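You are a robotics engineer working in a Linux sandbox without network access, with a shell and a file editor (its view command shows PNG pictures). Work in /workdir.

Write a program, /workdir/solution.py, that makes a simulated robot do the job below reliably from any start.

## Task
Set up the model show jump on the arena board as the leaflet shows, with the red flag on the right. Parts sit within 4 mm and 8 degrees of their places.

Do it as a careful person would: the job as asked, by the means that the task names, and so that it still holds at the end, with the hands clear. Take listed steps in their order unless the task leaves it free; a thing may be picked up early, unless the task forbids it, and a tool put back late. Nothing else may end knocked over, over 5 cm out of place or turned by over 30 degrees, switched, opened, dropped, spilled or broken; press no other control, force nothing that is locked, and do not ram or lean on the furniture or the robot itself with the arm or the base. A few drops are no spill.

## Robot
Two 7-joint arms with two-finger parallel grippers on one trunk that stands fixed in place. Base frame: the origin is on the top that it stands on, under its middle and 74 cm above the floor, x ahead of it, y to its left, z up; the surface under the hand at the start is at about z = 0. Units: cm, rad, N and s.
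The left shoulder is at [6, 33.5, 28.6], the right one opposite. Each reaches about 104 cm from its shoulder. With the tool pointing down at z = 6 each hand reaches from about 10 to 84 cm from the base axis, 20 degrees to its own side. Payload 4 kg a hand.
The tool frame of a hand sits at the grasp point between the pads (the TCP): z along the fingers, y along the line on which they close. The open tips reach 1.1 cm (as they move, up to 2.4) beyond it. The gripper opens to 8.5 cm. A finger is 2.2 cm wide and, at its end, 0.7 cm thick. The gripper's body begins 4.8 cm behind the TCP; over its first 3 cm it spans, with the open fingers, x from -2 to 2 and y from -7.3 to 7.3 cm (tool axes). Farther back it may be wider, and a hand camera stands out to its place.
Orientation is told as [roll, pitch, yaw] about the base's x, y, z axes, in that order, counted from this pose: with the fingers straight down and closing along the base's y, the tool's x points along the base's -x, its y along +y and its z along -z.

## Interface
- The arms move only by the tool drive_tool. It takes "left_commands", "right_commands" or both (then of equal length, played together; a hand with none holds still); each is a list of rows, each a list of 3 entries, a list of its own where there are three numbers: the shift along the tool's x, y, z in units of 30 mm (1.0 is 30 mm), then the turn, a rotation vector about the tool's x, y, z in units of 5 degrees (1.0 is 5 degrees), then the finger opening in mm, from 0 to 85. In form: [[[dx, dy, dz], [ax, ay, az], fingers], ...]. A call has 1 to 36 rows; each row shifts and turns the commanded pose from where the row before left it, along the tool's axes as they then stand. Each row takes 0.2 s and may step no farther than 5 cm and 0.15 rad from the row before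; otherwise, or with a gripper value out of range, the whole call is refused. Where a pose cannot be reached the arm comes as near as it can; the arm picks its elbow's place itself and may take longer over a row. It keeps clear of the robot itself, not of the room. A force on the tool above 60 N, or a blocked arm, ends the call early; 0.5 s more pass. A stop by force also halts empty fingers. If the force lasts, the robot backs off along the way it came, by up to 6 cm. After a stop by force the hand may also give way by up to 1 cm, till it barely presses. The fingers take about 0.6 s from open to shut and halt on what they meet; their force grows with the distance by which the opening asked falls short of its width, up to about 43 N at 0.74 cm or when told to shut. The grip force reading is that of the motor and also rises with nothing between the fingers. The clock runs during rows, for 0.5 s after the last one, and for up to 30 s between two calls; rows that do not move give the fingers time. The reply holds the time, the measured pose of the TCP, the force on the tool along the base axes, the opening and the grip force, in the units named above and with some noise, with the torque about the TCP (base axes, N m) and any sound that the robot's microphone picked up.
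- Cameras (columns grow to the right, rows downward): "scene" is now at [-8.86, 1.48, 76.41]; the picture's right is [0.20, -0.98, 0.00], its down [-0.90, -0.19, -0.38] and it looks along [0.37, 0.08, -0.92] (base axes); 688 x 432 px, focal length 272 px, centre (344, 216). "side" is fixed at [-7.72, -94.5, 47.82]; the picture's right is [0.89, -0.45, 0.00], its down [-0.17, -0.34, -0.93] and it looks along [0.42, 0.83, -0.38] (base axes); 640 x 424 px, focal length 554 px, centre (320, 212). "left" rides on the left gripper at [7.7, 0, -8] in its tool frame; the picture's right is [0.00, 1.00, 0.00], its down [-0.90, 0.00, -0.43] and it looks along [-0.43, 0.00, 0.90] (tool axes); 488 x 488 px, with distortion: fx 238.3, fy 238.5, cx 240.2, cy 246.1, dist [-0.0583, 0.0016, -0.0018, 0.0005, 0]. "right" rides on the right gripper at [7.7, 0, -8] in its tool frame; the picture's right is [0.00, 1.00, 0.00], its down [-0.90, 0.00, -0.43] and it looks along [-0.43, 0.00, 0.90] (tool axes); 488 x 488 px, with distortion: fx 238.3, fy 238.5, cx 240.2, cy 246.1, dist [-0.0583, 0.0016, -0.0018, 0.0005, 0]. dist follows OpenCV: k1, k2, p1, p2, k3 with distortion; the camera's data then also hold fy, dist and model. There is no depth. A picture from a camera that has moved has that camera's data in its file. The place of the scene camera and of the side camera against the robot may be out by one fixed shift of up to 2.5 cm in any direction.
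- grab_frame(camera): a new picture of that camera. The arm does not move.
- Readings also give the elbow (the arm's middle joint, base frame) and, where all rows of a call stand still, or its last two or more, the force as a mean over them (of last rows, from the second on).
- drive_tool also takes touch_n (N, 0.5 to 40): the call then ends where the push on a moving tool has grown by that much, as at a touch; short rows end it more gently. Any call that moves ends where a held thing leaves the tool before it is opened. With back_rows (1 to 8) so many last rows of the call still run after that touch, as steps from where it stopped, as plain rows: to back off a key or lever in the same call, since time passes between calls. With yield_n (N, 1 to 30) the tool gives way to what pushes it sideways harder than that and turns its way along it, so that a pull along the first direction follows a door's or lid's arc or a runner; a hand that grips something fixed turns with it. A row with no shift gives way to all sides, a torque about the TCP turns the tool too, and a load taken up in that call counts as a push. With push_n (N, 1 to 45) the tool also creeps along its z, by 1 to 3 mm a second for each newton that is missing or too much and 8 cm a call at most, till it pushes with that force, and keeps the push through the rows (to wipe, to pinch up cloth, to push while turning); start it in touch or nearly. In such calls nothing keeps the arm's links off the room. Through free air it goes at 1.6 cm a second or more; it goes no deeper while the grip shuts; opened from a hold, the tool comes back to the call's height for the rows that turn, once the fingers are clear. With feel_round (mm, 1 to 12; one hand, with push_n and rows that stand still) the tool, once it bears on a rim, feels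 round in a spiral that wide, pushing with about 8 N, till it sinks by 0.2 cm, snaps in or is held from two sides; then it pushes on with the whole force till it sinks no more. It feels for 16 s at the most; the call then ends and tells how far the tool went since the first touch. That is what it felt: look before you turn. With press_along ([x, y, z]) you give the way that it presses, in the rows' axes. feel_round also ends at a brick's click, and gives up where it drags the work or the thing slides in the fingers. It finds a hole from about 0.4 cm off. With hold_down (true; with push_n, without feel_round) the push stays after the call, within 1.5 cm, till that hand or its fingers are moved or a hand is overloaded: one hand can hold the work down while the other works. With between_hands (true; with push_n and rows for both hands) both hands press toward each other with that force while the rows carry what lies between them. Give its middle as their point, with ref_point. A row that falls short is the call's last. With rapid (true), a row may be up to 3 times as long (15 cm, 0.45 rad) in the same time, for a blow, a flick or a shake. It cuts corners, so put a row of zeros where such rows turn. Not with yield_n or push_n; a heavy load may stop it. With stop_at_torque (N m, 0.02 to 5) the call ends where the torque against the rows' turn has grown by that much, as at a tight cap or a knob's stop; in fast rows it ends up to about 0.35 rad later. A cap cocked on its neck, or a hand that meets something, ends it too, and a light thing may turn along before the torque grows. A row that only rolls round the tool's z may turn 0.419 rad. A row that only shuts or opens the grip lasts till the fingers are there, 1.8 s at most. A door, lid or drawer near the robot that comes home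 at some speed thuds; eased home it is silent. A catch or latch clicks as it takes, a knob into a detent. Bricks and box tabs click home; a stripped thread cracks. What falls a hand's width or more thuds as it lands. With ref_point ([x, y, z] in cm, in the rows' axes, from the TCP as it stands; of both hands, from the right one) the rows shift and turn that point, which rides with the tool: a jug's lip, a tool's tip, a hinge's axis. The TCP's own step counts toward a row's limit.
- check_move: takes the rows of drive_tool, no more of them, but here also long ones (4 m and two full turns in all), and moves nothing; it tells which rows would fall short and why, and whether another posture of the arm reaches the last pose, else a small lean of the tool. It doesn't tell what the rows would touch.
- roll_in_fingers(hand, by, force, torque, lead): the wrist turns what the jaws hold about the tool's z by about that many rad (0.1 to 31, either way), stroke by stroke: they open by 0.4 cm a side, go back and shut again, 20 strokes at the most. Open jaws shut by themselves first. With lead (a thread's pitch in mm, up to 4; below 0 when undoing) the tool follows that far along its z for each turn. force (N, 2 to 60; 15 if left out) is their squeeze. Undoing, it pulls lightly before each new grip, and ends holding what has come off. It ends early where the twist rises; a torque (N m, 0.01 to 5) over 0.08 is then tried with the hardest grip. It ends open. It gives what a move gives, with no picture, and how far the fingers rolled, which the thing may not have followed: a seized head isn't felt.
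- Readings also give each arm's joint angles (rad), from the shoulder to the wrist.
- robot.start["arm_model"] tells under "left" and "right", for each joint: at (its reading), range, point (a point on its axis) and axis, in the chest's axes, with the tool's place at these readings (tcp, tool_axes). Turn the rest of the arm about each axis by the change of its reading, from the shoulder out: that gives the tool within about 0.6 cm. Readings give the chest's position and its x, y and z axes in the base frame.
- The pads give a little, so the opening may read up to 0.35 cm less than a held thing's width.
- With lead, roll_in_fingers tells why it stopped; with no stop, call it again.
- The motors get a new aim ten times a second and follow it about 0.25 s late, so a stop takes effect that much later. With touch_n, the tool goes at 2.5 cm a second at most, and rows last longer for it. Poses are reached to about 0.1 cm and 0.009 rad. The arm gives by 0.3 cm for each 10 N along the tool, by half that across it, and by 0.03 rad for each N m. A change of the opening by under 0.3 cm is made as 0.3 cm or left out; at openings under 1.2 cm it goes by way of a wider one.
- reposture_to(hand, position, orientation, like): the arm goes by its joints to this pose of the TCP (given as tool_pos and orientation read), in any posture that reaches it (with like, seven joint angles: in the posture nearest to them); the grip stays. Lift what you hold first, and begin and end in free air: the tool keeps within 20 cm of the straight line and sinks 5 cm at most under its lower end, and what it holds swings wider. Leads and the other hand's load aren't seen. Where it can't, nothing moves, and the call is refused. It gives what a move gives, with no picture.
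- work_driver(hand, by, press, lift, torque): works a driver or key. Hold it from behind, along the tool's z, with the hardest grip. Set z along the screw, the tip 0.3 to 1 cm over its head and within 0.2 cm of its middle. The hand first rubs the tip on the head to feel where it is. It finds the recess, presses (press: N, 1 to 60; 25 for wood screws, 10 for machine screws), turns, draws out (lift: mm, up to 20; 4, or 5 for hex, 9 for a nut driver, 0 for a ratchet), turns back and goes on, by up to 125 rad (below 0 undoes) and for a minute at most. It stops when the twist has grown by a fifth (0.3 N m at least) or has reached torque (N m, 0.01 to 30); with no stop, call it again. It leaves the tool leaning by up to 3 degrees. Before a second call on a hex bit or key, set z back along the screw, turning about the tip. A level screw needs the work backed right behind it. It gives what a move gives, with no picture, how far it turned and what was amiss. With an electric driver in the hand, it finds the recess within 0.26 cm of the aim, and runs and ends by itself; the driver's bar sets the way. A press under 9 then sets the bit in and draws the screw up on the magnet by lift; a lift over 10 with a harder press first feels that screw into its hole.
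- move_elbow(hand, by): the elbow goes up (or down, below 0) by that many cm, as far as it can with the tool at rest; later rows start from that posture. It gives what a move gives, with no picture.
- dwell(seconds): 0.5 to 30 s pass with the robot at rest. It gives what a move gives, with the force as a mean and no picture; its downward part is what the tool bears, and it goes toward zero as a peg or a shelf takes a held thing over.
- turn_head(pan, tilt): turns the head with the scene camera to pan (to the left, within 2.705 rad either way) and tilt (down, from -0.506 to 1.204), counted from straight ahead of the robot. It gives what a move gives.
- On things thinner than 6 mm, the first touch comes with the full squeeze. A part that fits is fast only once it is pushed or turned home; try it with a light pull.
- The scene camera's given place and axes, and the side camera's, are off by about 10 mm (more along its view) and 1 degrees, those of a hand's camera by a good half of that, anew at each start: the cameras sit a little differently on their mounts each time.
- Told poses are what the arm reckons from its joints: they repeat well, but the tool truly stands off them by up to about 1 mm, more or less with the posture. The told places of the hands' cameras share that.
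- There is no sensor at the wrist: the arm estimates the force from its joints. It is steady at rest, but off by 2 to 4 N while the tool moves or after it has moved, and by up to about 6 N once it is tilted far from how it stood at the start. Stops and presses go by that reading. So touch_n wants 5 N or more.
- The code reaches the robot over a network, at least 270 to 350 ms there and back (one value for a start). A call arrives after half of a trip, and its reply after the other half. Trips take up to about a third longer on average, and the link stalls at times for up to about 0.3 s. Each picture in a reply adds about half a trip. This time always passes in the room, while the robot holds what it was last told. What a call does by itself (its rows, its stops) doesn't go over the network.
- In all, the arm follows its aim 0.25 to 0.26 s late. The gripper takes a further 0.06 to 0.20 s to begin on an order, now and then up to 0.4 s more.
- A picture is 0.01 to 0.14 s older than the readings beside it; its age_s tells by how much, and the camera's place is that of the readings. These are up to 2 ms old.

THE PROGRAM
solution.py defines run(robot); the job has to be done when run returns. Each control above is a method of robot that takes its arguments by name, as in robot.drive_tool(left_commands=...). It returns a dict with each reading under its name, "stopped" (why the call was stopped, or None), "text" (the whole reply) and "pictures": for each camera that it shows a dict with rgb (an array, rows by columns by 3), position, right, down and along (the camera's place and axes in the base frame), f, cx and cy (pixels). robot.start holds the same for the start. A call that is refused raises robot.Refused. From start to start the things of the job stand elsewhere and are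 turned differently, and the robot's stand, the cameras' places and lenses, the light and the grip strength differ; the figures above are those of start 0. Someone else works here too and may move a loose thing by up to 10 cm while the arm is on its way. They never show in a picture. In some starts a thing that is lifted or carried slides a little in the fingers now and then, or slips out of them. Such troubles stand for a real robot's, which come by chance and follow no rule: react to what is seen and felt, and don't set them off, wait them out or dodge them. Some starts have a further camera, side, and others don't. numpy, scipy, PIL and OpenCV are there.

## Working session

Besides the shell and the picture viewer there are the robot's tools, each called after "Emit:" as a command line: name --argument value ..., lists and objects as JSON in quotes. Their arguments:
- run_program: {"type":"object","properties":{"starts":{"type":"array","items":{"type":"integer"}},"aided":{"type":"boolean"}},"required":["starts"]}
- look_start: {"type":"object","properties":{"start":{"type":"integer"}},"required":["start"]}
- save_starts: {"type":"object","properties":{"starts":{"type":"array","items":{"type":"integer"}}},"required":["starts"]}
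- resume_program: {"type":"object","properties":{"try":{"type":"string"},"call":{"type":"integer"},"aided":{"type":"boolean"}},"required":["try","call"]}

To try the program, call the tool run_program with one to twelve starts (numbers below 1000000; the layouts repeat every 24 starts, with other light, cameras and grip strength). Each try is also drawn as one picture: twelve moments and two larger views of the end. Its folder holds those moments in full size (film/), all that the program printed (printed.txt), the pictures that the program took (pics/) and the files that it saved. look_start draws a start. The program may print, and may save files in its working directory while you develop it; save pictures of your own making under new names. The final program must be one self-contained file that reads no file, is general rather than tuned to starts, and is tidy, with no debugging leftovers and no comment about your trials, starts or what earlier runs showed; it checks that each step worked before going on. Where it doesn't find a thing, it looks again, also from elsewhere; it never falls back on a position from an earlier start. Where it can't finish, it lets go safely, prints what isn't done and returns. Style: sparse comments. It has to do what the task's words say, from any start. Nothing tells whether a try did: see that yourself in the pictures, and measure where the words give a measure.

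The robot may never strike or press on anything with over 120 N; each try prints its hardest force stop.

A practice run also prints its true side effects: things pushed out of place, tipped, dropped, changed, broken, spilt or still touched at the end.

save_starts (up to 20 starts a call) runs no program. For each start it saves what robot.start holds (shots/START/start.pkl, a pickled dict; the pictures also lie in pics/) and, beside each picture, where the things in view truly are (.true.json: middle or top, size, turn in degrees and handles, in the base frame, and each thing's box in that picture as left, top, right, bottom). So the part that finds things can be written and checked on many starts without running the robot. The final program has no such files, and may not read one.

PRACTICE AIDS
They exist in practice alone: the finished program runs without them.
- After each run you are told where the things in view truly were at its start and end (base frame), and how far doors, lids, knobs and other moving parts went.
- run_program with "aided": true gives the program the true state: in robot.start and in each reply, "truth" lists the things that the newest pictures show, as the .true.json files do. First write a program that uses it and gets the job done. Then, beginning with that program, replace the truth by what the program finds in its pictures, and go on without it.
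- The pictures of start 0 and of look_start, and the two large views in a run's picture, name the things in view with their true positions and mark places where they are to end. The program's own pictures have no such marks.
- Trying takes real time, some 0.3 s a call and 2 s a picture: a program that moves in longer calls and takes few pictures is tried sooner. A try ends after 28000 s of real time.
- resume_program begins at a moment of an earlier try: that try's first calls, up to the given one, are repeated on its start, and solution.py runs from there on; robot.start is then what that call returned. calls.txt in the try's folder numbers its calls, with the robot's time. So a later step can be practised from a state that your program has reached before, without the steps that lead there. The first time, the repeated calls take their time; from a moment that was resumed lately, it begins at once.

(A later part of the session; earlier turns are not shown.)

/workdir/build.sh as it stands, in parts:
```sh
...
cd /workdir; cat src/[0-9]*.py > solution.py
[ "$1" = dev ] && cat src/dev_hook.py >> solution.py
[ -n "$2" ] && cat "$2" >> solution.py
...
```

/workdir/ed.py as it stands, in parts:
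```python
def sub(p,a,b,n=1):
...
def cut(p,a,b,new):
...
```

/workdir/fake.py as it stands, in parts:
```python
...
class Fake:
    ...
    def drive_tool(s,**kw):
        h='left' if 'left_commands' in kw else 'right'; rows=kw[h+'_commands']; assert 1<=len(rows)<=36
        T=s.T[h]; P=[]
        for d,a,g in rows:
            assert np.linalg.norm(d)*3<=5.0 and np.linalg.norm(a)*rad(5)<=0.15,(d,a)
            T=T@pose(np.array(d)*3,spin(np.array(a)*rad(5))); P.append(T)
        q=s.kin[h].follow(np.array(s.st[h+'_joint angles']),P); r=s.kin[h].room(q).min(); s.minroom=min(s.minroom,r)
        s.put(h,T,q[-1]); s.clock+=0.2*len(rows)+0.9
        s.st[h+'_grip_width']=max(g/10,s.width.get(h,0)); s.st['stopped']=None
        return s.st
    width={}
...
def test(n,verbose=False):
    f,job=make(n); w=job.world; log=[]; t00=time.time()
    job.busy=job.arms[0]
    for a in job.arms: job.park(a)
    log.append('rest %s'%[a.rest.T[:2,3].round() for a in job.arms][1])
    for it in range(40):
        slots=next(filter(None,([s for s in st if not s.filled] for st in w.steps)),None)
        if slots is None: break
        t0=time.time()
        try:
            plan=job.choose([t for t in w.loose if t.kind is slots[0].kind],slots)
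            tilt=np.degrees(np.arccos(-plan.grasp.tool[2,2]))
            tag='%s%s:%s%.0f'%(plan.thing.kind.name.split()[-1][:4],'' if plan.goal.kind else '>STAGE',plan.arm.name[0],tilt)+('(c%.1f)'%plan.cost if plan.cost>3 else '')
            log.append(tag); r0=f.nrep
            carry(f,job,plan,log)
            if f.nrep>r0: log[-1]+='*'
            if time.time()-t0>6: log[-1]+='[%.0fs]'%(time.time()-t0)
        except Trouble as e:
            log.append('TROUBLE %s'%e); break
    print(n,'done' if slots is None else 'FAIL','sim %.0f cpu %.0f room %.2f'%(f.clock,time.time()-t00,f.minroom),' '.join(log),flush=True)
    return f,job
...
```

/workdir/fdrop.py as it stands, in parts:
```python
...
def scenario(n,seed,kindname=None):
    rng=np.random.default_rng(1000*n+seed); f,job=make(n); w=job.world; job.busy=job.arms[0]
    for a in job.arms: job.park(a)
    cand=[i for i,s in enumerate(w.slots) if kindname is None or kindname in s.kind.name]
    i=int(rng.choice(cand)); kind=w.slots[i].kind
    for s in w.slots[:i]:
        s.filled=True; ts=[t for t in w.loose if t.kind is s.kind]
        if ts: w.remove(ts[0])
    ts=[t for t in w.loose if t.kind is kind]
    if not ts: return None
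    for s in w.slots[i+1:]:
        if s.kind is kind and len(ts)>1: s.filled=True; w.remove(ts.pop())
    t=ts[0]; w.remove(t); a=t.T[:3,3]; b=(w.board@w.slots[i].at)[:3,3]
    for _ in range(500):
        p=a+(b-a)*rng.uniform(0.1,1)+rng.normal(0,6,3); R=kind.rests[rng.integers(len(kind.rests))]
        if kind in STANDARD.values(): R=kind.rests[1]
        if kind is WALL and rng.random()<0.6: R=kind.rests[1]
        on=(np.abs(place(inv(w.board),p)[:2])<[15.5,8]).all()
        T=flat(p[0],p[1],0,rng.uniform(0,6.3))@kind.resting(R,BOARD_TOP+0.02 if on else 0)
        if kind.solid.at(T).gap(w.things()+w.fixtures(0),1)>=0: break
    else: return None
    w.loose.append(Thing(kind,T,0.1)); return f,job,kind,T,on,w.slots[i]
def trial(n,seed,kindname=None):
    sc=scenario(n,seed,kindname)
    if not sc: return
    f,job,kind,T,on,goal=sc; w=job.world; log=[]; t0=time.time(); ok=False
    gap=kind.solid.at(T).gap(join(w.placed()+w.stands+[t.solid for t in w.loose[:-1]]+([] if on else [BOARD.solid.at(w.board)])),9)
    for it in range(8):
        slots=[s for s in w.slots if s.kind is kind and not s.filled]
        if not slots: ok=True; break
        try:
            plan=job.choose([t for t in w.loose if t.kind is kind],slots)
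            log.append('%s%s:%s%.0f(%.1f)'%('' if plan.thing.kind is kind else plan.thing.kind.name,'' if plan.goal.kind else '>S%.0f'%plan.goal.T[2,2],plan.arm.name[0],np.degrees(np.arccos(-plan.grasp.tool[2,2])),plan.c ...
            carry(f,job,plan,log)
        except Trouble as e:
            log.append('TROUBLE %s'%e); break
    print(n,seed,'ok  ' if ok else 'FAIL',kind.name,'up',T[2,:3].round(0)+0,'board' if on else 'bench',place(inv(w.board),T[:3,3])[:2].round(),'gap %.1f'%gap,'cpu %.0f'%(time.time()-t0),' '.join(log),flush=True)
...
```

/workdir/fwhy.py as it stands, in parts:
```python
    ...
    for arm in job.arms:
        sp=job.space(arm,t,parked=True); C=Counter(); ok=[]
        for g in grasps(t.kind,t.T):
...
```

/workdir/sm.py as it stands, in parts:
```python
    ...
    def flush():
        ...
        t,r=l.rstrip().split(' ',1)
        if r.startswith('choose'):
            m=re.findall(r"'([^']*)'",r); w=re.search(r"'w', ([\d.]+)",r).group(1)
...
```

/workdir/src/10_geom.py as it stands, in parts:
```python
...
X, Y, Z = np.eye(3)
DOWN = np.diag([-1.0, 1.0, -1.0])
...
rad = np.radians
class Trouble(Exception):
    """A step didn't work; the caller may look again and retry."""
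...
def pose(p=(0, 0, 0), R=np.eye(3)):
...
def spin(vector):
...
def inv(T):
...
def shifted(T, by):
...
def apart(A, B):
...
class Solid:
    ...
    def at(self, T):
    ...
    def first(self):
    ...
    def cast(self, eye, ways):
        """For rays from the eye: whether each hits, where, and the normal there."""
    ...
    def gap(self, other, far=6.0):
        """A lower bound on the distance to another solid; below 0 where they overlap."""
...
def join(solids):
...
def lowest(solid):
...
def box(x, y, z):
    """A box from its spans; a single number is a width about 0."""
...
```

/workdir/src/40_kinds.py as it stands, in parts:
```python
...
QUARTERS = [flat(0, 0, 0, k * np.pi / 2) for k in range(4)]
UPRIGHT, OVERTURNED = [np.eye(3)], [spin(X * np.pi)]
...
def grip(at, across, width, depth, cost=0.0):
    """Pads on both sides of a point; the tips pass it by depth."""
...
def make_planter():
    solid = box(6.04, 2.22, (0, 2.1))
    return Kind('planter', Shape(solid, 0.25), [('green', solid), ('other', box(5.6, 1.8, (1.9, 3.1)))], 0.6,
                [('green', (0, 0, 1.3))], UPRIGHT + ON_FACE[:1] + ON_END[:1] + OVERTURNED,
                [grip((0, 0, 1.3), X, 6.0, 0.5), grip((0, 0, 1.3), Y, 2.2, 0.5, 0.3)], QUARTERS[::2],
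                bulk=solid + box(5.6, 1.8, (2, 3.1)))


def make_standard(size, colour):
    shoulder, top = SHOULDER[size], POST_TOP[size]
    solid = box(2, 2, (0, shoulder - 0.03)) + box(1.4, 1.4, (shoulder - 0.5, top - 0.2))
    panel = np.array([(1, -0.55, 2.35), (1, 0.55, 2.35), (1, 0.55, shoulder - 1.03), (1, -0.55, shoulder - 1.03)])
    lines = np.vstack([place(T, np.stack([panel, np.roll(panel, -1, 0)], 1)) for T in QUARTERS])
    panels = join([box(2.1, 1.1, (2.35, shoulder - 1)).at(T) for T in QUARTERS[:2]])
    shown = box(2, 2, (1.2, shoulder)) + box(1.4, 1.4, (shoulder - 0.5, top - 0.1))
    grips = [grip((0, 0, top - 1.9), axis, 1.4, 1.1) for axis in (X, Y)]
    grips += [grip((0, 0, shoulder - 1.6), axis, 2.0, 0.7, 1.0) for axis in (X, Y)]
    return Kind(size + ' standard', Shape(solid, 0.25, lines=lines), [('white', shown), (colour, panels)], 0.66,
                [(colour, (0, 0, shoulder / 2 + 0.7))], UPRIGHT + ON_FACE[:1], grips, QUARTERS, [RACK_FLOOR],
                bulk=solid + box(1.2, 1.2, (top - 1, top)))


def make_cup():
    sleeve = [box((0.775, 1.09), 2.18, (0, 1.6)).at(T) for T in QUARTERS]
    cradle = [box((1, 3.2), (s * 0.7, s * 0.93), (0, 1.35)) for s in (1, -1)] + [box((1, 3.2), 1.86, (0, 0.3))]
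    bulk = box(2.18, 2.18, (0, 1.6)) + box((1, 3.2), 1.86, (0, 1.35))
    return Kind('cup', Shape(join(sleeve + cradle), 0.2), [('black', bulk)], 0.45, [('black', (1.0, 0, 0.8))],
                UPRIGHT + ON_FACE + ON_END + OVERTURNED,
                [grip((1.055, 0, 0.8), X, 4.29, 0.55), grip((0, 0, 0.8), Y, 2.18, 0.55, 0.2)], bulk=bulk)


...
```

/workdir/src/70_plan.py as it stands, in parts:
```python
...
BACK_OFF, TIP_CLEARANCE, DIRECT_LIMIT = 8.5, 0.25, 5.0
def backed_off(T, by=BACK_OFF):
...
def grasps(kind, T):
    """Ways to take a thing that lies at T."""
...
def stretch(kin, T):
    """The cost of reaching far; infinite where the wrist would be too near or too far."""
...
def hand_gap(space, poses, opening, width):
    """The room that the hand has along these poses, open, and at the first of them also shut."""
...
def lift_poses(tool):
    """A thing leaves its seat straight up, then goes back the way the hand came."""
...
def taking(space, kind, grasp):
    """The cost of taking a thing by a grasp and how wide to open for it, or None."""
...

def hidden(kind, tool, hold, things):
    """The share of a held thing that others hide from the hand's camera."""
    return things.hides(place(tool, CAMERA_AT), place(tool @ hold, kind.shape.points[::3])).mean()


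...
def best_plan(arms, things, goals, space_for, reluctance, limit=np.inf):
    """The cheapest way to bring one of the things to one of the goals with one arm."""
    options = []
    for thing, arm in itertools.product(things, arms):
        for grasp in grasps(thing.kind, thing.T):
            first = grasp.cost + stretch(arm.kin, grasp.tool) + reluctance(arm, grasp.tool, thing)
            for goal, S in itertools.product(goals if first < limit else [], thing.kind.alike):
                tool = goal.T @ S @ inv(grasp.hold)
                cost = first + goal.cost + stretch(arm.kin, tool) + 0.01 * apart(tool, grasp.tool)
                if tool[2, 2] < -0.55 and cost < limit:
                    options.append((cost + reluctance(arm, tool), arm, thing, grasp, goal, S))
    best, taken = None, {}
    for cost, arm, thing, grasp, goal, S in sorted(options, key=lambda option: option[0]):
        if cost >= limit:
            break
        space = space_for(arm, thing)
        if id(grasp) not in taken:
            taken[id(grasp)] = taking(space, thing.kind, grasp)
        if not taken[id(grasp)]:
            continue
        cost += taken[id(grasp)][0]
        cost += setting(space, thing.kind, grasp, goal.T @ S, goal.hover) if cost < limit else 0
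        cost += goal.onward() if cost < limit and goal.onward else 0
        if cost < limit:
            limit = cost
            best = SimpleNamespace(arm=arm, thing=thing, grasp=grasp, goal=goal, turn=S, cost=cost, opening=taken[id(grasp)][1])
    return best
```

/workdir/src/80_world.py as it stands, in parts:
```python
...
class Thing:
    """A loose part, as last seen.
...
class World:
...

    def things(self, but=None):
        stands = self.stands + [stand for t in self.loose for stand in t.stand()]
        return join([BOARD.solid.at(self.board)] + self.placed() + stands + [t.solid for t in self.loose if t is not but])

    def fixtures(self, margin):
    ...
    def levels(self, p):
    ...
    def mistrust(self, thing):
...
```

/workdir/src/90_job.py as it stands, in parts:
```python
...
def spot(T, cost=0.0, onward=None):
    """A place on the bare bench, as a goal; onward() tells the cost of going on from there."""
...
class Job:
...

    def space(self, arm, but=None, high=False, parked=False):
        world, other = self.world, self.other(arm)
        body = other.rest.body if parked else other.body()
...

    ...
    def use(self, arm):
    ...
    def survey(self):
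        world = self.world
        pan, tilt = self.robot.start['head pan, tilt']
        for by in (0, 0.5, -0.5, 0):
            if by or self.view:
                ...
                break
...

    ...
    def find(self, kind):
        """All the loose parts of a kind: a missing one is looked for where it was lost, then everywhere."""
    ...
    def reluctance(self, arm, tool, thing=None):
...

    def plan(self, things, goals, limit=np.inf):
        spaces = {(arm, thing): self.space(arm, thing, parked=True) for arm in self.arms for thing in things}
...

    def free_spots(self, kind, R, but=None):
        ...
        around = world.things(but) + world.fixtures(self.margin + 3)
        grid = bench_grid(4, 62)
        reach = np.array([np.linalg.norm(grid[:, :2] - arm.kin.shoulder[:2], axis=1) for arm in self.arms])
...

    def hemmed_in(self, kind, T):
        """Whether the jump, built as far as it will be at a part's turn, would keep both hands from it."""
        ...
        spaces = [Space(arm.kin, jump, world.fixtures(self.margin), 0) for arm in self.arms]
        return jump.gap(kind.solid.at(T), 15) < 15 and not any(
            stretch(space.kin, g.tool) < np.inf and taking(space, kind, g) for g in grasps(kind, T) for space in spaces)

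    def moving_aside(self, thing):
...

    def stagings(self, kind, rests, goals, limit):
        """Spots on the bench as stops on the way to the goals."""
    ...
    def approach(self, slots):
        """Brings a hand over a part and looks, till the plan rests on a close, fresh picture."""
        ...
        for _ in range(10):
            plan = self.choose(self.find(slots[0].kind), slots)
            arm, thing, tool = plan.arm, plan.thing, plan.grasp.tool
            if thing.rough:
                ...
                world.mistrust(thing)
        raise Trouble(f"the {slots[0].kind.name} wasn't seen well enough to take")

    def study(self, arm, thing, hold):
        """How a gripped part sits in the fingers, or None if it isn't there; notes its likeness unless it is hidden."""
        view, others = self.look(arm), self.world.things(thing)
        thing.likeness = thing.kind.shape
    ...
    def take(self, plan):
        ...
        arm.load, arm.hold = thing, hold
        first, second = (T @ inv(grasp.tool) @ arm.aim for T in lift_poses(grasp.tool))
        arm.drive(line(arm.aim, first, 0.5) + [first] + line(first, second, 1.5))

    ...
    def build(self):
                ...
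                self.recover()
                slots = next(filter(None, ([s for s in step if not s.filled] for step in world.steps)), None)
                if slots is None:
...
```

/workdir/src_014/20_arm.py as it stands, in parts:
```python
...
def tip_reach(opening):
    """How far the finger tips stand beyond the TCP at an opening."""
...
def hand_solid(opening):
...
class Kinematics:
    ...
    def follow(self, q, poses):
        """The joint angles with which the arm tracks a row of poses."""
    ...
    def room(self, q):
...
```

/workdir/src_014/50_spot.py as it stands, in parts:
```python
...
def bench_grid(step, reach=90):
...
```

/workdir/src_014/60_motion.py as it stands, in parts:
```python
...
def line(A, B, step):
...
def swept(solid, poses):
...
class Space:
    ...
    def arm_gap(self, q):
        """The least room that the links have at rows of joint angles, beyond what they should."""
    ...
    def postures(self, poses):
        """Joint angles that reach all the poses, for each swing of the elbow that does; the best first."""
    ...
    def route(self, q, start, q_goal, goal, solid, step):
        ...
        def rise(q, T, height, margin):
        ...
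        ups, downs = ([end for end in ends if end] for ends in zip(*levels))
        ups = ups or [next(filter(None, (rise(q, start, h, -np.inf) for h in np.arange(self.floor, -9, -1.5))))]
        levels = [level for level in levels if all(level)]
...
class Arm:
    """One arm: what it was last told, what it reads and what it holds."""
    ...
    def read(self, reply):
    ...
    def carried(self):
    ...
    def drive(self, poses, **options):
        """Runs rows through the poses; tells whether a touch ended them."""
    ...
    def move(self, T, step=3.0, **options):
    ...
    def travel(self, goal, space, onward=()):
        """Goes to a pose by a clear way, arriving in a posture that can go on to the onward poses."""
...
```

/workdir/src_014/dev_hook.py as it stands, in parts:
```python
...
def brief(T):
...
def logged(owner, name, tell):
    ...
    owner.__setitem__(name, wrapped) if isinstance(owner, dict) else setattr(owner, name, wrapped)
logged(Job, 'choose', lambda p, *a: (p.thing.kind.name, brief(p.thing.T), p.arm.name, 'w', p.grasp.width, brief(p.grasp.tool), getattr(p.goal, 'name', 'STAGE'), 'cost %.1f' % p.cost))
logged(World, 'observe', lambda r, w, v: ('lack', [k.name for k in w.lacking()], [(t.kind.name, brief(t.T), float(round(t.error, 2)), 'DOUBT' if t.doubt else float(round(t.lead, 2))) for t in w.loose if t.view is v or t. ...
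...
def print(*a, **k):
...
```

View /workdir/v/a.png

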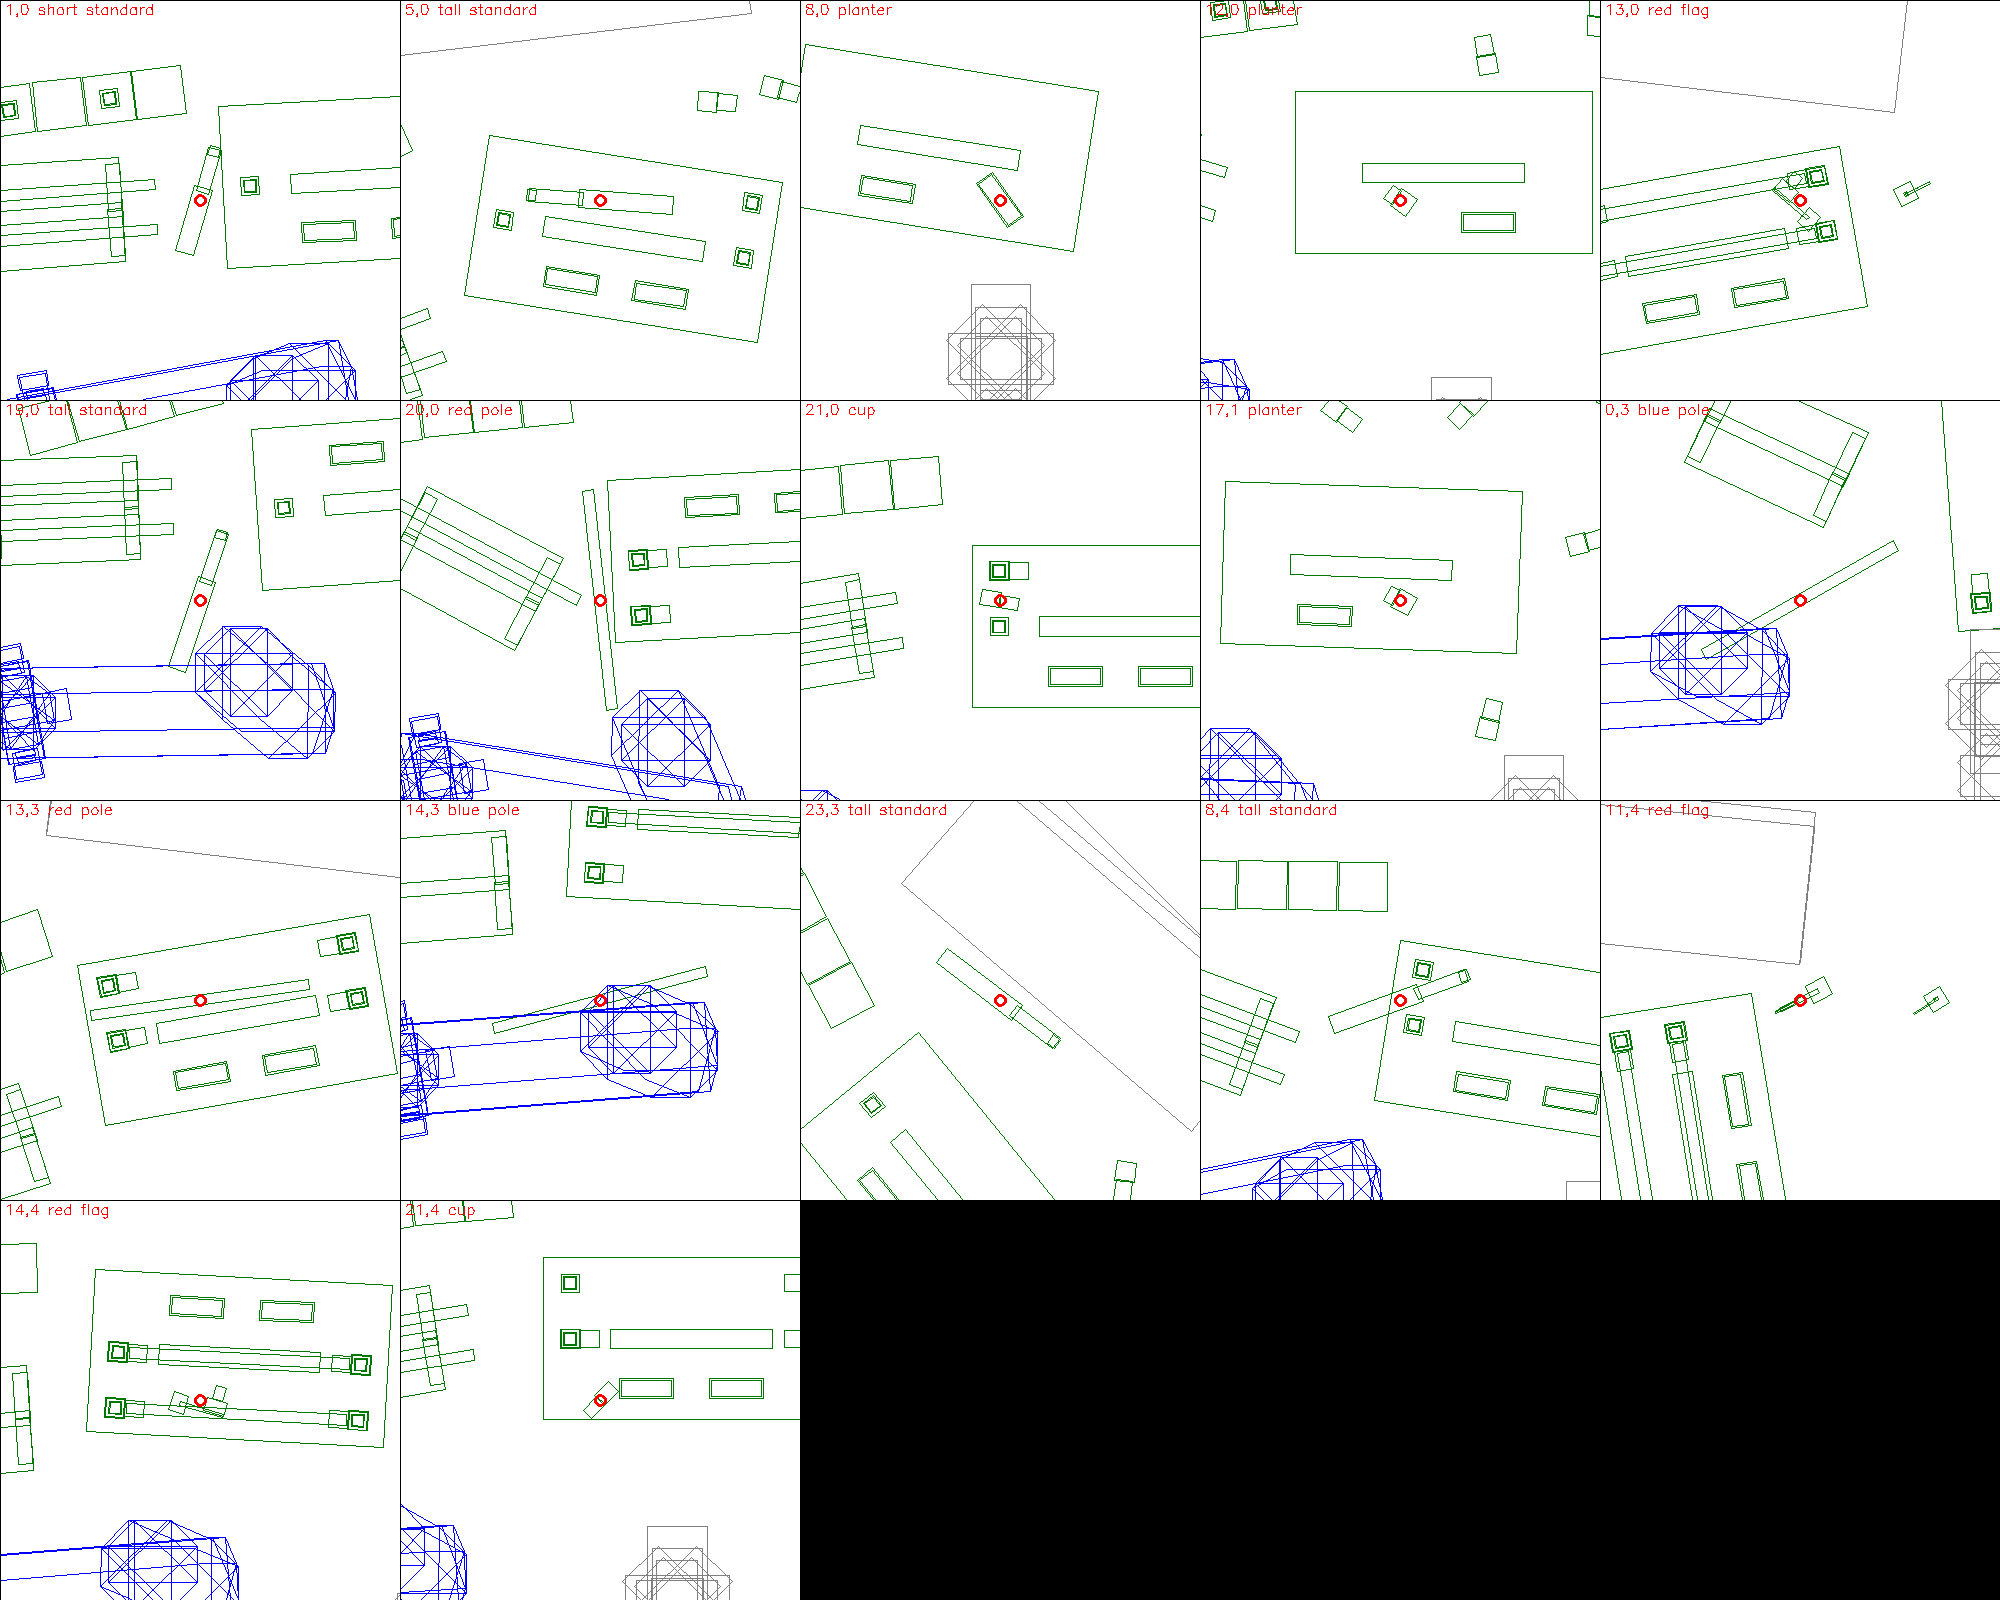

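```bash
cd /workdir && sed -n 1,121p src/20_arm.py | grep -n "base\|def \|HAND_BODY\|PALM\|TRUNK" ; sed -n '/^def tip_reach/,/^class Kin/p' src/20_arm.py; sed -n '/^class Solid/,/^def box/p' src/10_geom.py
```

```text
5:def tip_reach(opening):
10:def finger_solid(opening):
22:PALM = box(4.0, 5.0, (-6.5, -4.8)) + box(4.2, 11.0, (-9.6, -6.3))
23:HAND_BODY = join([PALM, drum(3.8, (-22.0, -8.8)), box((-5.7, -3.0), 3.4, (-11.9, -8.1)),
26:TRUNK = join([drum(5.1, (0, 5.5)), drum(3.8, (5.5, 9.5)), box((-7, 7.6), 5.2, (9.0, 11.7)),
32:def hand_solid(opening):
33:    return finger_solid(opening) + HAND_BODY
36:def turns(axis, angles):
43:    def __init__(self, model, chest):
54:        self.base = drum(4.9, (0, 34.0), *self.shoulder[:2])
56:    def chain(self, q):
69:    def solve(self, T, swing):
90:    def approach(self, q, T, free):
99:    def follow(self, q, poses):
109:    def room(self, q):
114:    def bones(self, q):
119:    def links(self, q):
def tip_reach(opening):
    """How far the finger tips stand beyond the TCP at an opening."""
    return np.sqrt(5.715 ** 2 - (opening / 2 - 0.59) ** 2) - 3.30


def finger_solid(opening):
    tip, inner, boxes = tip_reach(opening), opening / 2, []
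    for s in (1, -1):
        boxes += [box(2.2, (s * inner, s * (inner + 0.7)), (tip - 3.75, tip)),
                  box(2.0, (s * (inner + 0.6), s * (inner + 1.35)), (tip - 4.2, tip - 0.4)),
                  box(2.9, (s * (inner + 0.05), s * (inner + 3.0)), (tip - 5.6, tip - 3.9)),
                  beam((0, s * (inner + 2.5), tip - 4.5),
                       (0, s * (5.5 + 0.13 * opening), -6.8 - 0.2 * opening), 3.2, 1.6),
                  beam((0, s * (inner + 0.7), tip - 5.2), (0, s * 1.3, -8.6), 3.9, 1.3)]
    return join(boxes)


PALM = box(4.0, 5.0, (-6.5, -4.8)) + box(4.2, 11.0, (-9.6, -6.3))
HAND_BODY = join([PALM, drum(3.8, (-22.0, -8.8)), box((-5.7, -3.0), 3.4, (-11.9, -8.1)),
                  box((3.5, 6.8), 1.8, (-12.7, -10.0)), box((6.3, 10.0), 3.0, (-11.7, -7.9)),
                  box((3.0, 8.3), 9.6, (-16.8, -14.3))])
TRUNK = join([drum(5.1, (0, 5.5)), drum(3.8, (5.5, 9.5)), box((-7, 7.6), 5.2, (9.0, 11.7)),
              drum(3.8, (9.0, 13.0), x=-8.0), beam((0, 0, 11), (-16.2, 0, 78), 3.4, 4.4)])
LINK_RADII = np.array([5.2, 5.0, 4.1])
CAMERA_AT, CAMERA_ALONG = np.array([7.7, 0, -8]), np.array([-0.433, 0, 0.901])


def hand_solid(opening):
    return finger_solid(opening) + HAND_BODY


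def turns(axis, angles):
    return Rotation.from_rotvec(np.outer(angles, axis)).as_matrix()


class Kinematics:
class Solid:
    """A union of boxes, each with a centre, axes and half sizes."""

    def __init__(self, c, R, h):
        self.c, self.R, self.h = c, R, h

    def __add__(self, other):
        return join([self, other])

    def at(self, T):
        return Solid(place(T, self.c), T[:3, :3] @ self.R, self.h)

    def grown(self, by):
        return Solid(self.c, self.R, self.h + by)

    def first(self):
        return Solid(self.c[:1], self.R[:1], self.h[:1])

    def corners(self):
        return self.c[:, None] + np.einsum('kij,knj->kni', self.R, CORNERS * self.h[:, None])

    def local(self, points):
        return np.einsum('nki,kij->nkj', points[:, None] - self.c, self.R)

    def holds(self, points):
        return (np.abs(self.local(points)) <= self.h).all(2).any(1)

    def distance(self, points):
        return np.linalg.norm(np.maximum(np.abs(self.local(points)) - self.h, 0), axis=2).min(1)

    def crossings(self, eye, points):
        """For the line from the eye to each point: the shares of it at which it enters each slab and leaves each box."""
        start = self.local(eye[None])
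        way = self.local(points) - start
        way[np.abs(way) < 1e-9] = 1e-9
        a, b = (-self.h - start) / way, (self.h - start) / way
        return np.minimum(a, b), np.maximum(a, b).min(2)

    def hides(self, eye, points, slack=0.04):
        """Whether the sight line from the eye to each point passes through a box."""
        enter, leave = self.crossings(eye, points)
        depth = np.minimum(leave, 1) - np.maximum(enter.max(2), 0)
        return (depth * np.linalg.norm(points - eye, axis=1)[:, None] > slack).any(1)

    def cast(self, eye, ways):
        """For rays from the eye: whether each hits, where, and the normal there."""
        enter, leave = self.crossings(eye, eye + ways)
        depth = np.where(enter.max(2) < leave, enter.max(2), 1e6)
        rays, first = np.arange(len(ways)), depth.argmin(1)
        depth = depth[rays, first]
        return depth < 1e6, eye + depth[:, None] * ways, self.R[first, :, enter[rays, first].argmax(1)]

    def gap(self, other, far=6.0):
        """A lower bound on the distance to another solid; below 0 where they overlap."""
        d = other.c - self.c[:, None]
        reach = np.linalg.norm(self.h, axis=1)[:, None] + np.linalg.norm(other.h, axis=1)
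        i, j = np.nonzero(np.linalg.norm(d, axis=2) < reach + far)
        if not len(i):
            return far
        A, B = self.R[i].transpose(0, 2, 1), other.R[j].transpose(0, 2, 1)
        axes = np.concatenate([A, B, np.cross(A[:, :, None], B[:, None]).reshape(-1, 9, 3)], 1)
        axes = unit(axes)
        gaps = (np.abs(axes @ d[i, j][..., None]) - np.abs(axes @ self.R[i]) @ self.h[i][..., None]
                - np.abs(axes @ other.R[j]) @ other.h[j][..., None])[..., 0]
        gaps[np.linalg.norm(axes, axis=2) < 0.5] = -np.inf
        return min(far, gaps.max(1).min())


def join(solids):
    return Solid(*(np.concatenate([getattr(s, key) for s in solids]) for key in 'cRh'))


def lowest(solid):
    return solid.corners()[..., 2].min()


def box(x, y, z):
```

```bash
cd /workdir && export OMP_NUM_THREADS=1 && python - <<'E'
from ed import *
sub('40',"""[grip((0, 0, 1.3), X, 6.0, 0.5), grip((0, 0, 1.3), Y, 2.2, 0.5, 0.3)], QUARTERS[::2],
                bulk=""","""grips, QUARTERS[::2], bulk=""")
sub('40',"""    solid = box(6.04, 2.22, (0, 2.1))
""","""    solid = box(6.04, 2.22, (0, 2.1))
    grips = [grip((0, 0, 1.3), X, 6.0, 0.5)] + [grip((x, 0, 1.3), Y, 2.2, 0.5, 0.3 + 0.5 * abs(x)) for x in (0, 2, -2)]
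""")
sub('40',"""    grips += [grip((0, 0, shoulder - 1.6), axis, 2.0, 0.7, 1.0) for axis in (X, Y)]
""","""    grips += [grip((0, 0, z), axis, 2.0, 0.7, cost) for axis in (X, Y) for z, cost in ((shoulder - 1.6, 1.0), (1.5, 2.5))]
""")
sub('40',"""                [grip((1.055, 0, 0.8), X, 4.29, 0.55), grip((0, 0, 0.8), Y, 2.18, 0.55, 0.2)], bulk=bulk)""",
"""                [grip((1.055, 0, 0.8), X, 4.29, 0.55), grip((0, 0, 0.8), Y, 2.18, 0.55, 0.2), grip((0, 0, 0.8), Z, 1.6, 0.55, 2)],
                bulk=bulk)""")
sub('80',"def things(self, but=None):","def things(self, but=()):")
sub('80',"[t.solid for t in self.loose if t is not but])","[t.solid for t in self.loose if t not in but])")
sub('90',"def space(self, arm, but=None,","def space(self, arm, but=(),")
sub('90',"self.world.things(thing)","self.world.things([thing])")
cut('90',"    def plan(self","        grid = bench_grid(4, 62)",'''    def plan(self, things, goals, limit=np.inf, gone=()):
        spaces = {(arm, thing): self.space(arm, [thing, *gone], parked=True) for arm in self.arms for thing in things}
        return best_plan(self.arms, things, goals, lambda *key: spaces[key], self.reluctance, limit)

    def free_spots(self, kind, R):
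        """Poses on bare bench for a part turned by R, well within reach."""
        world, spots = self.world, []
        around = world.things() + world.fixtures(self.margin + 3)
''')
sub('90',"""        return jump.gap(kind.solid.at(T), 15) < 15 and not any(
            stretch(space.kin, g.tool) < np.inf and taking(space, kind, g) for g in grasps(kind, T) for space in spaces)
""","""        return jump.gap(kind.solid.at(T), 15) < 15 and not within_grasp(spaces, kind, T)
""")
cut('90',"    def stagings(self","    def approach(self",'''    def by_stages(self, things, slots, gone=()):
        """A plan straight to a slot; else to a spot on the bench on the way there, turning a fallen part up in steps."""
        def onward(T, goals, limit):
            plan = self.plan([Thing(kind, T, 0)], goals, limit, [*things, *gone])
            return max(plan.cost, 0) if plan else np.inf

        kind, goals = things[0].kind, slots
        best = self.plan(things, slots, DIRECT_LIMIT, gone)
        tipped = kind.rests[1:] if any(t.T[2, 2] < 0.9 for t in things) else []
        for rests, limit in ((UPRIGHT, DIRECT_LIMIT - 1), (tipped, np.inf), (tipped, np.inf)):
            if rests and not best:
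                spots = [T for R in rests for T in self.free_spots(kind, R)]
                goals = goals + [spot(T, 1.5, cache(partial(onward, T, goals, limit))) for T in spots]
                best = self.plan(things, goals, np.inf, gone)
        return best

    def choose(self, things, slots):
        """The next move toward filling a slot, or None. Parts that are in the way, or would be out of reach later, go first."""
        for s in slots:
            s.T = self.world.board @ s.at
        targets = join([t.solid for t in things] + [s.kind.solid.at(s.T) for s in slots])
        others = sorted((t for t in self.world.loose if t not in things and not t.doubt), key=lambda t: t.solid.gap(targets, 8))
        near = [t for t in others if t.solid.gap(targets, 8) < 8]
        best = first(self.moving_aside(t) for t in others if self.hemmed_in(t.kind, t.T)) or self.by_stages(things, slots)
        if not best and near and self.by_stages(things, slots, near):
            best = first(map(self.moving_aside, near))
        return best

    def drag_clear(self, thing):
        """Presses the shut tips on a part that can't be gripped where it lies and draws it away; tells whether it could."""
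        spaces = [self.space(arm, [thing], parked=True) for arm in self.arms]
        for i, tool, shift in drags(spaces, thing.kind, thing.T, self.world.levels):
            arm = self.arms[i]
            if self.reluctance(arm, tool):
                continue
            self.failed.append((arm, tool))
            self.use(arm)
            arm.opening = 0.0
            arm.travel(backed_off(tool), self.space(arm), [tool, shifted(tool, shift)])
            thing.rough, thing.view = True, None
            if not arm.move(backed_off(tool, 0.6), 0.5, touch_n=9) and arm.move(shifted(tool, -0.5 * Z), 0.12, touch_n=5):
                start = arm.tool
                arm.move(shifted(arm.aim, shift - 0.1 * Z), 0.4, touch_n=14)
                thing.T = shifted(thing.T, (arm.tool - start)[:3, 3] * [1, 1, 0])
            clear = shifted(arm.aim, 0.5 * Z)
            arm.drive([clear] + line(clear, backed_off(clear), 1.5))
            return True
        return False

''')
sub('90',"""            plan = self.choose(self.find(slots[0].kind), slots)
""","""            things = self.find(kind)
            plan = self.choose(things, slots)
            if plan is None:
                if any(map(self.drag_clear, things)):
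                    continue
                for thing in things:
                    world.mistrust(thing)
                raise Trouble(f'no way to take the {kind.name}')
""")
sub('90',"""        world = self.world
        for _ in range(10):""","""        world, kind = self.world, slots[0].kind
        for _ in range(10):""")
sub('90','''f"the {slots[0].kind.name} wasn't seen well''','''f"the {kind.name} wasn't seen well''')
sub('90',"next(filter(None, ([s for s in step if not s.filled] for step in world.steps)), None)","first([s for s in step if not s.filled] for step in world.steps)")
sub('60',"ups or [next(filter(None, (rise(q, start, h, -np.inf) for h in np.arange(self.floor, -9, -1.5))))]","ups or [first(rise(q, start, h, -np.inf) for h in np.arange(self.floor, -9, -1.5))]")
sub('90',"first, second = (T @ inv(grasp.tool) @ arm.aim for T in lift_poses(grasp.tool))\n        arm.drive(line(arm.aim, first, 0.5) + [first] + line(first, second, 1.5))",
 "up, back = (T @ inv(grasp.tool) @ arm.aim for T in lift_poses(grasp.tool))\n        arm.drive(line(arm.aim, up, 0.5) + [up] + line(up, back, 1.5))")
sub('70',"first = grasp.cost","taken_at = grasp.cost")
sub('70',"goals if first < limit","goals if taken_at < limit")
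sub('70',"cost = first + goal.cost","cost = taken_at + goal.cost")
sub('70',"def hidden(kind,",'''def within_grasp(spaces, kind, T):
    return any(stretch(space.kin, g.tool) < np.inf and taking(space, kind, g) for g in grasps(kind, T) for space in spaces)


def drags(spaces, kind, T, levels):
    """Ways to draw a thing to where it can be gripped: the space's number, the pose with the tips on it, and the shift."""
    def clear(space, path):
        return (hand_gap(space, path, 0, 0) > 0.15 and stretch(space.kin, path[0]) < np.inf
                and any(True for _ in space.postures(np.array(path))))

    solid, touches = kind.solid.at(T), []
    top = solid.cast(solid.c[0] + 30 * Z, -Z[None])[1][0]
    for lean, yaw, i in itertools.product(rad([0, 25, -25, 45, -45]), rad(np.arange(0, 360, 30)), range(len(spaces))):
        R = spin(Z * yaw) @ spin(Y * lean) @ DOWN
        tool = pose(top - R @ [-1.1 * np.sign(R[2, 0]) * bool(lean), 0, tip_reach(0)], R)
        path = [backed_off(tool, by) for by in (0.3, 2, 4, 6, BACK_OFF)]
        if swept(hand_solid(0), path).gap(solid, 0) >= 0 and clear(spaces[i], path):
            touches.append((i, tool))
    around = spaces[0].things + spaces[0].fixtures
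    lifted = shifted(T, 0.4 * Z)
    least = min(kind.solid.at(lifted).gap(around, 0.3), 0.3) - 0.15
    for length, yaw in itertools.product((3, 6, 9, 13) if touches else (), rad(np.arange(0, 360, 22.5))):
        shift = length * spin(Z * yaw) @ X
        if set(levels(top + shift)) <= set(levels(top)) and swept(kind.solid, line(lifted, shifted(lifted, shift), 1)).gap(around, 1) >= least:
            ways = (way for way in touches if clear(spaces[way[0]], line(way[1], shifted(way[1], shift), 1.5)
                                                    + [backed_off(shifted(way[1], shift), by) for by in (3, 6, BACK_OFF)]))
            way = first(ways)
            if way and within_grasp(spaces, kind, shifted(T, shift + 0.1 * Z)):
                yield *way, shift


def hidden(kind,''')
E
sed -n 12,40p src/10_geom.py
```

```text
X, Y, Z = np.eye(3)
DOWN = np.diag([-1.0, 1.0, -1.0])
HANDS = ('left', 'right')
rad = np.radians


class Trouble(Exception):
    """A step didn't work; the caller may look again and retry."""


class Halt(Exception):
    """Going on would do no good."""


class Unfound(Halt):
    """A part is nowhere to be seen."""


# ---------------------------------------------------------------- geometry

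def pose(p=(0, 0, 0), R=np.eye(3)):
    T = np.eye(4)
    T[:3, :3], T[:3, 3] = R, p
    return T


def spin(vector):
    return Rotation.from_rotvec(vector).as_matrix()
```

```bash
cd /workdir && export OMP_NUM_THREADS=1 && python - <<'E'
from ed import *
sub('10',"""# ---------------------------------------------------------------- geometry
""","""def first(options):
    return next(filter(None, options), None)


# ---------------------------------------------------------------- geometry
""")
sub('10',"rays, first = np.arange(len(ways)), depth.argmin(1)\n        depth = depth[rays, first]","rays, nearest = np.arange(len(ways)), depth.argmin(1)\n        depth = depth[rays, nearest]")
sub('10',"self.R[first, :, enter[rays, first].argmax(1)]","self.R[nearest, :, enter[rays, nearest].argmax(1)]")
s=open('fdrop.py').read()
s=s.replace("w.things()+w.fixtures(0),1)","w.things()+w.fixtures(0)+job.arms[0].kin.base+job.arms[1].kin.base,1)")
s=s.replace("""            log.append('%s%s:%s""","""            if plan is None:
                t=[t for t in w.loose if t.kind is kind][0]; T0=t.T; f.touchy=True
                if not job.drag_clear(t): raise Trouble('no way')
                log.append('DRAG%.0f'%apart(T0,t.T)); continue
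            log.append('%s%s:%s""")
open('fdrop.py','w').write(s)
s=open('fake.py').read()
s=s.replace("s.st['stopped']=None\n","s.st['stopped']='touch' if kw.get('touch_n')==5 else None\n")
s=s.replace("            tilt=np.degrees","            if plan is None: raise Trouble('no way')\n            tilt=np.degrees")
open('fake.py','w').write(s)
for f in ('fwhy.py','t2.py'):
    s=open(f).read().replace("job.space(arm,t,","job.space(arm,[t],"); open(f,'w').write(s)
s=open('src/dev_hook.py').read()
s=s.replace("logged(Job, 'choose', lambda p, *a: (","logged(Job, 'drag_clear', lambda r, j, t: (r, t.kind.name, brief(t.T)))\nlogged(Job, 'choose', lambda p, *a: p and (")
open('src/dev_hook.py','w').write(s)
s=open('sm.py').read()
s=s.replace("        if r.startswith('choose'):","        if r.startswith(('choose None','drag_clear')): flush(); print('     ',t,r[:120])\n        elif r.startswith('choose'):")
open('sm.py','w').write(s)
E
grep -n "first" src/[0-9]*.py | grep -v '"""' | cut -c1-150; ./build.sh dev; (timeout 570 python fdrop.py 0 3 > v/d1.txt 2>&1 & timeout 570 python fdrop.py 3 6 > v/d2.txt 2>&1; wait); cat v/d1.txt v/d2.txt | grep -c "ok  "; cat v/d1.txt v/d2.txt | grep -v "ok  " | cut -c1-200; cat v/d1.txt v/d2.txt | grep "ok  " | grep "DRAG" | cut -c1-160 | head -20
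```

```text
src/10_geom.py:30:def first(options):
src/10_geom.py:105:    def first(self):
src/60_motion.py:75:        ups = ups or [first(rise(q, start, h, -np.inf) for h in np.arange(self.floor, -9, -1.5))]
src/70_plan.py:96:            way = first(ways)
src/80_world.py:119:            covers.append(LEAFLET.solid.first().at(self.leaflet).grown(0.7))
src/90_job.py:322:        best = first(self.moving_aside(t) for t in others if self.hemmed_in(t.kind, t.T)) or self.by_stages(things, slots)
src/90_job.py:324:            best = first(map(self.moving_aside, near))
src/90_job.py:573:                slots = first([s for s in step if not s.filled] for step in world.steps)
2413 solution.py
94
13 0 FAIL red flag up [ 0. -1.  0.] board [12.  1.] gap 0.1 cpu 4 TROUBLE no way
21 0 FAIL cup up [ 0. -1.  0.] board [-15.   2.] gap 1.0 cpu 6 TROUBLE no way
0 1 FAIL cup up [ 0.  0. -1.] board [17. -3.] gap 1.4 cpu 15 >S0:r37(14.0) >S1:r53(7.0) TROUBLE no clear way for the right arm
15 3 FAIL wall up [0. 1. 0.] board [11.  4.] gap 0.1 cpu 32 red flag>S1:r37(3.3) >S0:l37(10.8) TROUBLE no clear way for the left arm
14 4 FAIL red flag up [0. 1. 0.] board [7. 5.] gap 2.1 cpu 2 TROUBLE no way
21 4 FAIL cup up [0. 1. 0.] board [-9. -7.] gap 0.1 cpu 26 DRAG3 >S0:r12(11.0) >S1:r53(6.5) TROUBLE no clear way for the right arm
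19 0 ok   tall standard up [0. 1. 0.] bench [27. 17.] gap 3.4 cpu 8 DRAG3 :l53(4.4)
20 0 ok   red pole up [0. 0. 1.] bench [18.  4.] gap 0.6 cpu 14 DRAG3 >S1:l12(9.8) :l12(1.0)
13 3 ok   red pole up [0. 0. 1.] board [-4.  3.] gap 0.8 cpu 68 DRAG3 DRAG3 >S1:l12(9.0) :l0(1.0)
14 3 ok   blue pole up [0. 0. 1.] bench [19.  6.] gap 0.7 cpu 5 DRAG3 :l24(3.9)
23 3 ok   tall standard up [0. 1. 0.] bench [-22.  16.] gap 7.4 cpu 17 DRAG3 >S0:l24(11.4) :r37(2.7)
11 4 ok   red flag up [-1.  0.  0.] bench [ 16. -17.] gap 2.2 cpu 4 DRAG3 :r12(-1.7)
```

```bash
cd /workdir && export OMP_NUM_THREADS=1 && cat > /tmp/dbg.py <<'E'
import sys; sys.path.insert(0,'/workdir')
from fdrop import *
import fake
plain=Arm.travel
def travel(self,goal,space,onward=()):
    try: return plain(self,goal,space,onward)
    except Trouble:
        solid=self.carried()
        print('load',bool(self.load),'from',self.aim[:3,3].round(1),self.aim[:3,2].round(2),'q',self.q.round(1),'to',goal[:3,3].round(1),goal[:3,2].round(2))
        P=list(space.postures(np.array([goal,*onward]))); print([p[0][0].round(1) for p in P])
        for T,q in ((self.aim,self.q),(goal,P[0][0][0] if P else None)):
            if q is None: continue
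            for h in (9,12,15,18,21):
                lift=h-lowest(solid.at(T)); poses=line(T,shifted(T,max(lift,0.1)*Z),3.2); rows=self.kin.follow(q,poses); hands=swept(solid,poses)
                print(h,'col %.1f things %.1f room %.2f armgap %.1f'%(hands.gap(space.column,0),hands.gap(space.things,1),self.kin.room(rows).min(),space.arm_gap(rows)))
        raise
Arm.travel=travel
for a in sys.argv[1:]: trial(*map(int,a.split(',')))
E
timeout 500 python /tmp/dbg.py 0,1 21,4 15,3
```

```text
load False from [ 6.7 14.   7.7] [-0.8  0.  -0.6] q [ 1.1  1.   0.   1.5 -0.8  1.3  2.6] to [-10.7  14.    7.6] [ 0.8 -0.  -0.6]
[array([ 2.5,  1.2,  0.4,  1.1,  0.3,  1.5, -2.3]), array([ 2.6,  1.3,  0.8,  1.1,  0. ,  1.5, -2.1])]
9 col 0.0 things 1.0 room 0.47 armgap 8.9
12 col 0.0 things 1.0 room 0.48 armgap 9.2
15 col 0.0 things 1.0 room 0.49 armgap 9.9
18 col 0.0 things 1.0 room 0.49 armgap 9.9
21 col 0.0 things 1.0 room 0.49 armgap 9.9
9 col 0.0 things 1.0 room 0.50 armgap 7.4
12 col 0.0 things 1.0 room 0.46 armgap 7.2
15 col 0.0 things 1.0 room 0.42 armgap 7.0
18 col 0.0 things 1.0 room 0.37 armgap 6.6
21 col 0.0 things 1.0 room 0.32 armgap 6.2
0 1 FAIL cup up [ 0.  0. -1.] board [17. -3.] gap 1.4 cpu 17 >S0:r37(14.0) >S1:r53(7.0) TROUBLE no clear way for the right arm
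load False from [12.2 14.  11.4] [-0.21  0.   -0.98] q [ 1.2  0.7 -0.2  1.6 -0.1  0.9 -1.3] to [ 1.3 14.   7.6] [ 0.8 -0.  -0.6]
[array([ 2.4,  1. ,  0.4,  1.5,  0.5,  1.2, -2.3]), array([ 2.6,  1.2,  0.8,  1.5,  0.1,  1.1, -2.1])]
9 col 0.0 things 1.0 room 1.14 armgap 10.4
12 col 0.0 things 1.0 room 1.07 armgap 10.3
15 col 0.0 things 1.0 room 0.99 armgap 10.2
18 col 0.0 things 1.0 room 0.91 armgap 10.0
21 col 0.0 things 1.0 room 0.82 armgap 9.9
9 col 0.0 things 1.0 room 0.70 armgap 2.3
12 col 0.0 things 1.0 room 0.70 armgap 1.7
15 col 0.0 things 1.0 room 0.69 armgap 1.1
18 col 0.0 things 1.0 room 0.64 armgap 0.3
21 col 0.0 things 1.0 room 0.58 armgap -0.2
21 4 FAIL cup up [0. 1. 0.] board [-9. -7.] gap 0.1 cpu 32 DRAG3 >S0:r12(11.0) >S1:r53(6.5) TROUBLE no clear way for the right arm
load True from [19.2  1.9  9.7] [ 0.15  0.58 -0.8 ] q [ 1.1  0.8 -0.4  1.6  0.5  1.4  0. ] to [-15.1 -12.9  14.2] [ 0.56 -0.56 -0.6 ]
[array([ 2.5,  0.8,  0. ,  1.7,  1.1,  1.1, -2.5]), array([ 2.8,  0.8,  0.4,  1.7,  0.8,  0.9, -2.3])]
9 col 0.0 things 1.0 room 0.60 armgap 7.1
12 col 0.0 things 1.0 room 0.53 armgap 7.1
15 col 0.0 things 1.0 room 0.47 armgap 7.2
18 col 0.0 things 1.0 room 0.40 armgap 7.2
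21 col 0.0 things 1.0 room 0.32 armgap 7.1
9 col 0.0 things 1.0 room 0.55 armgap 7.2
12 col 0.0 things 1.0 room 0.55 armgap 7.2
15 col 0.0 things 1.0 room 0.55 armgap 7.1
18 col 0.0 things 1.0 room 0.55 armgap 7.0
21 col 0.0 things 1.0 room 0.55 armgap 6.8
15 3 FAIL wall up [0. 1. 0.] board [11.  4.] gap 0.1 cpu 41 red flag>S1:r37(3.3) >S0:l37(10.8) TROUBLE no clear way for the left arm
```

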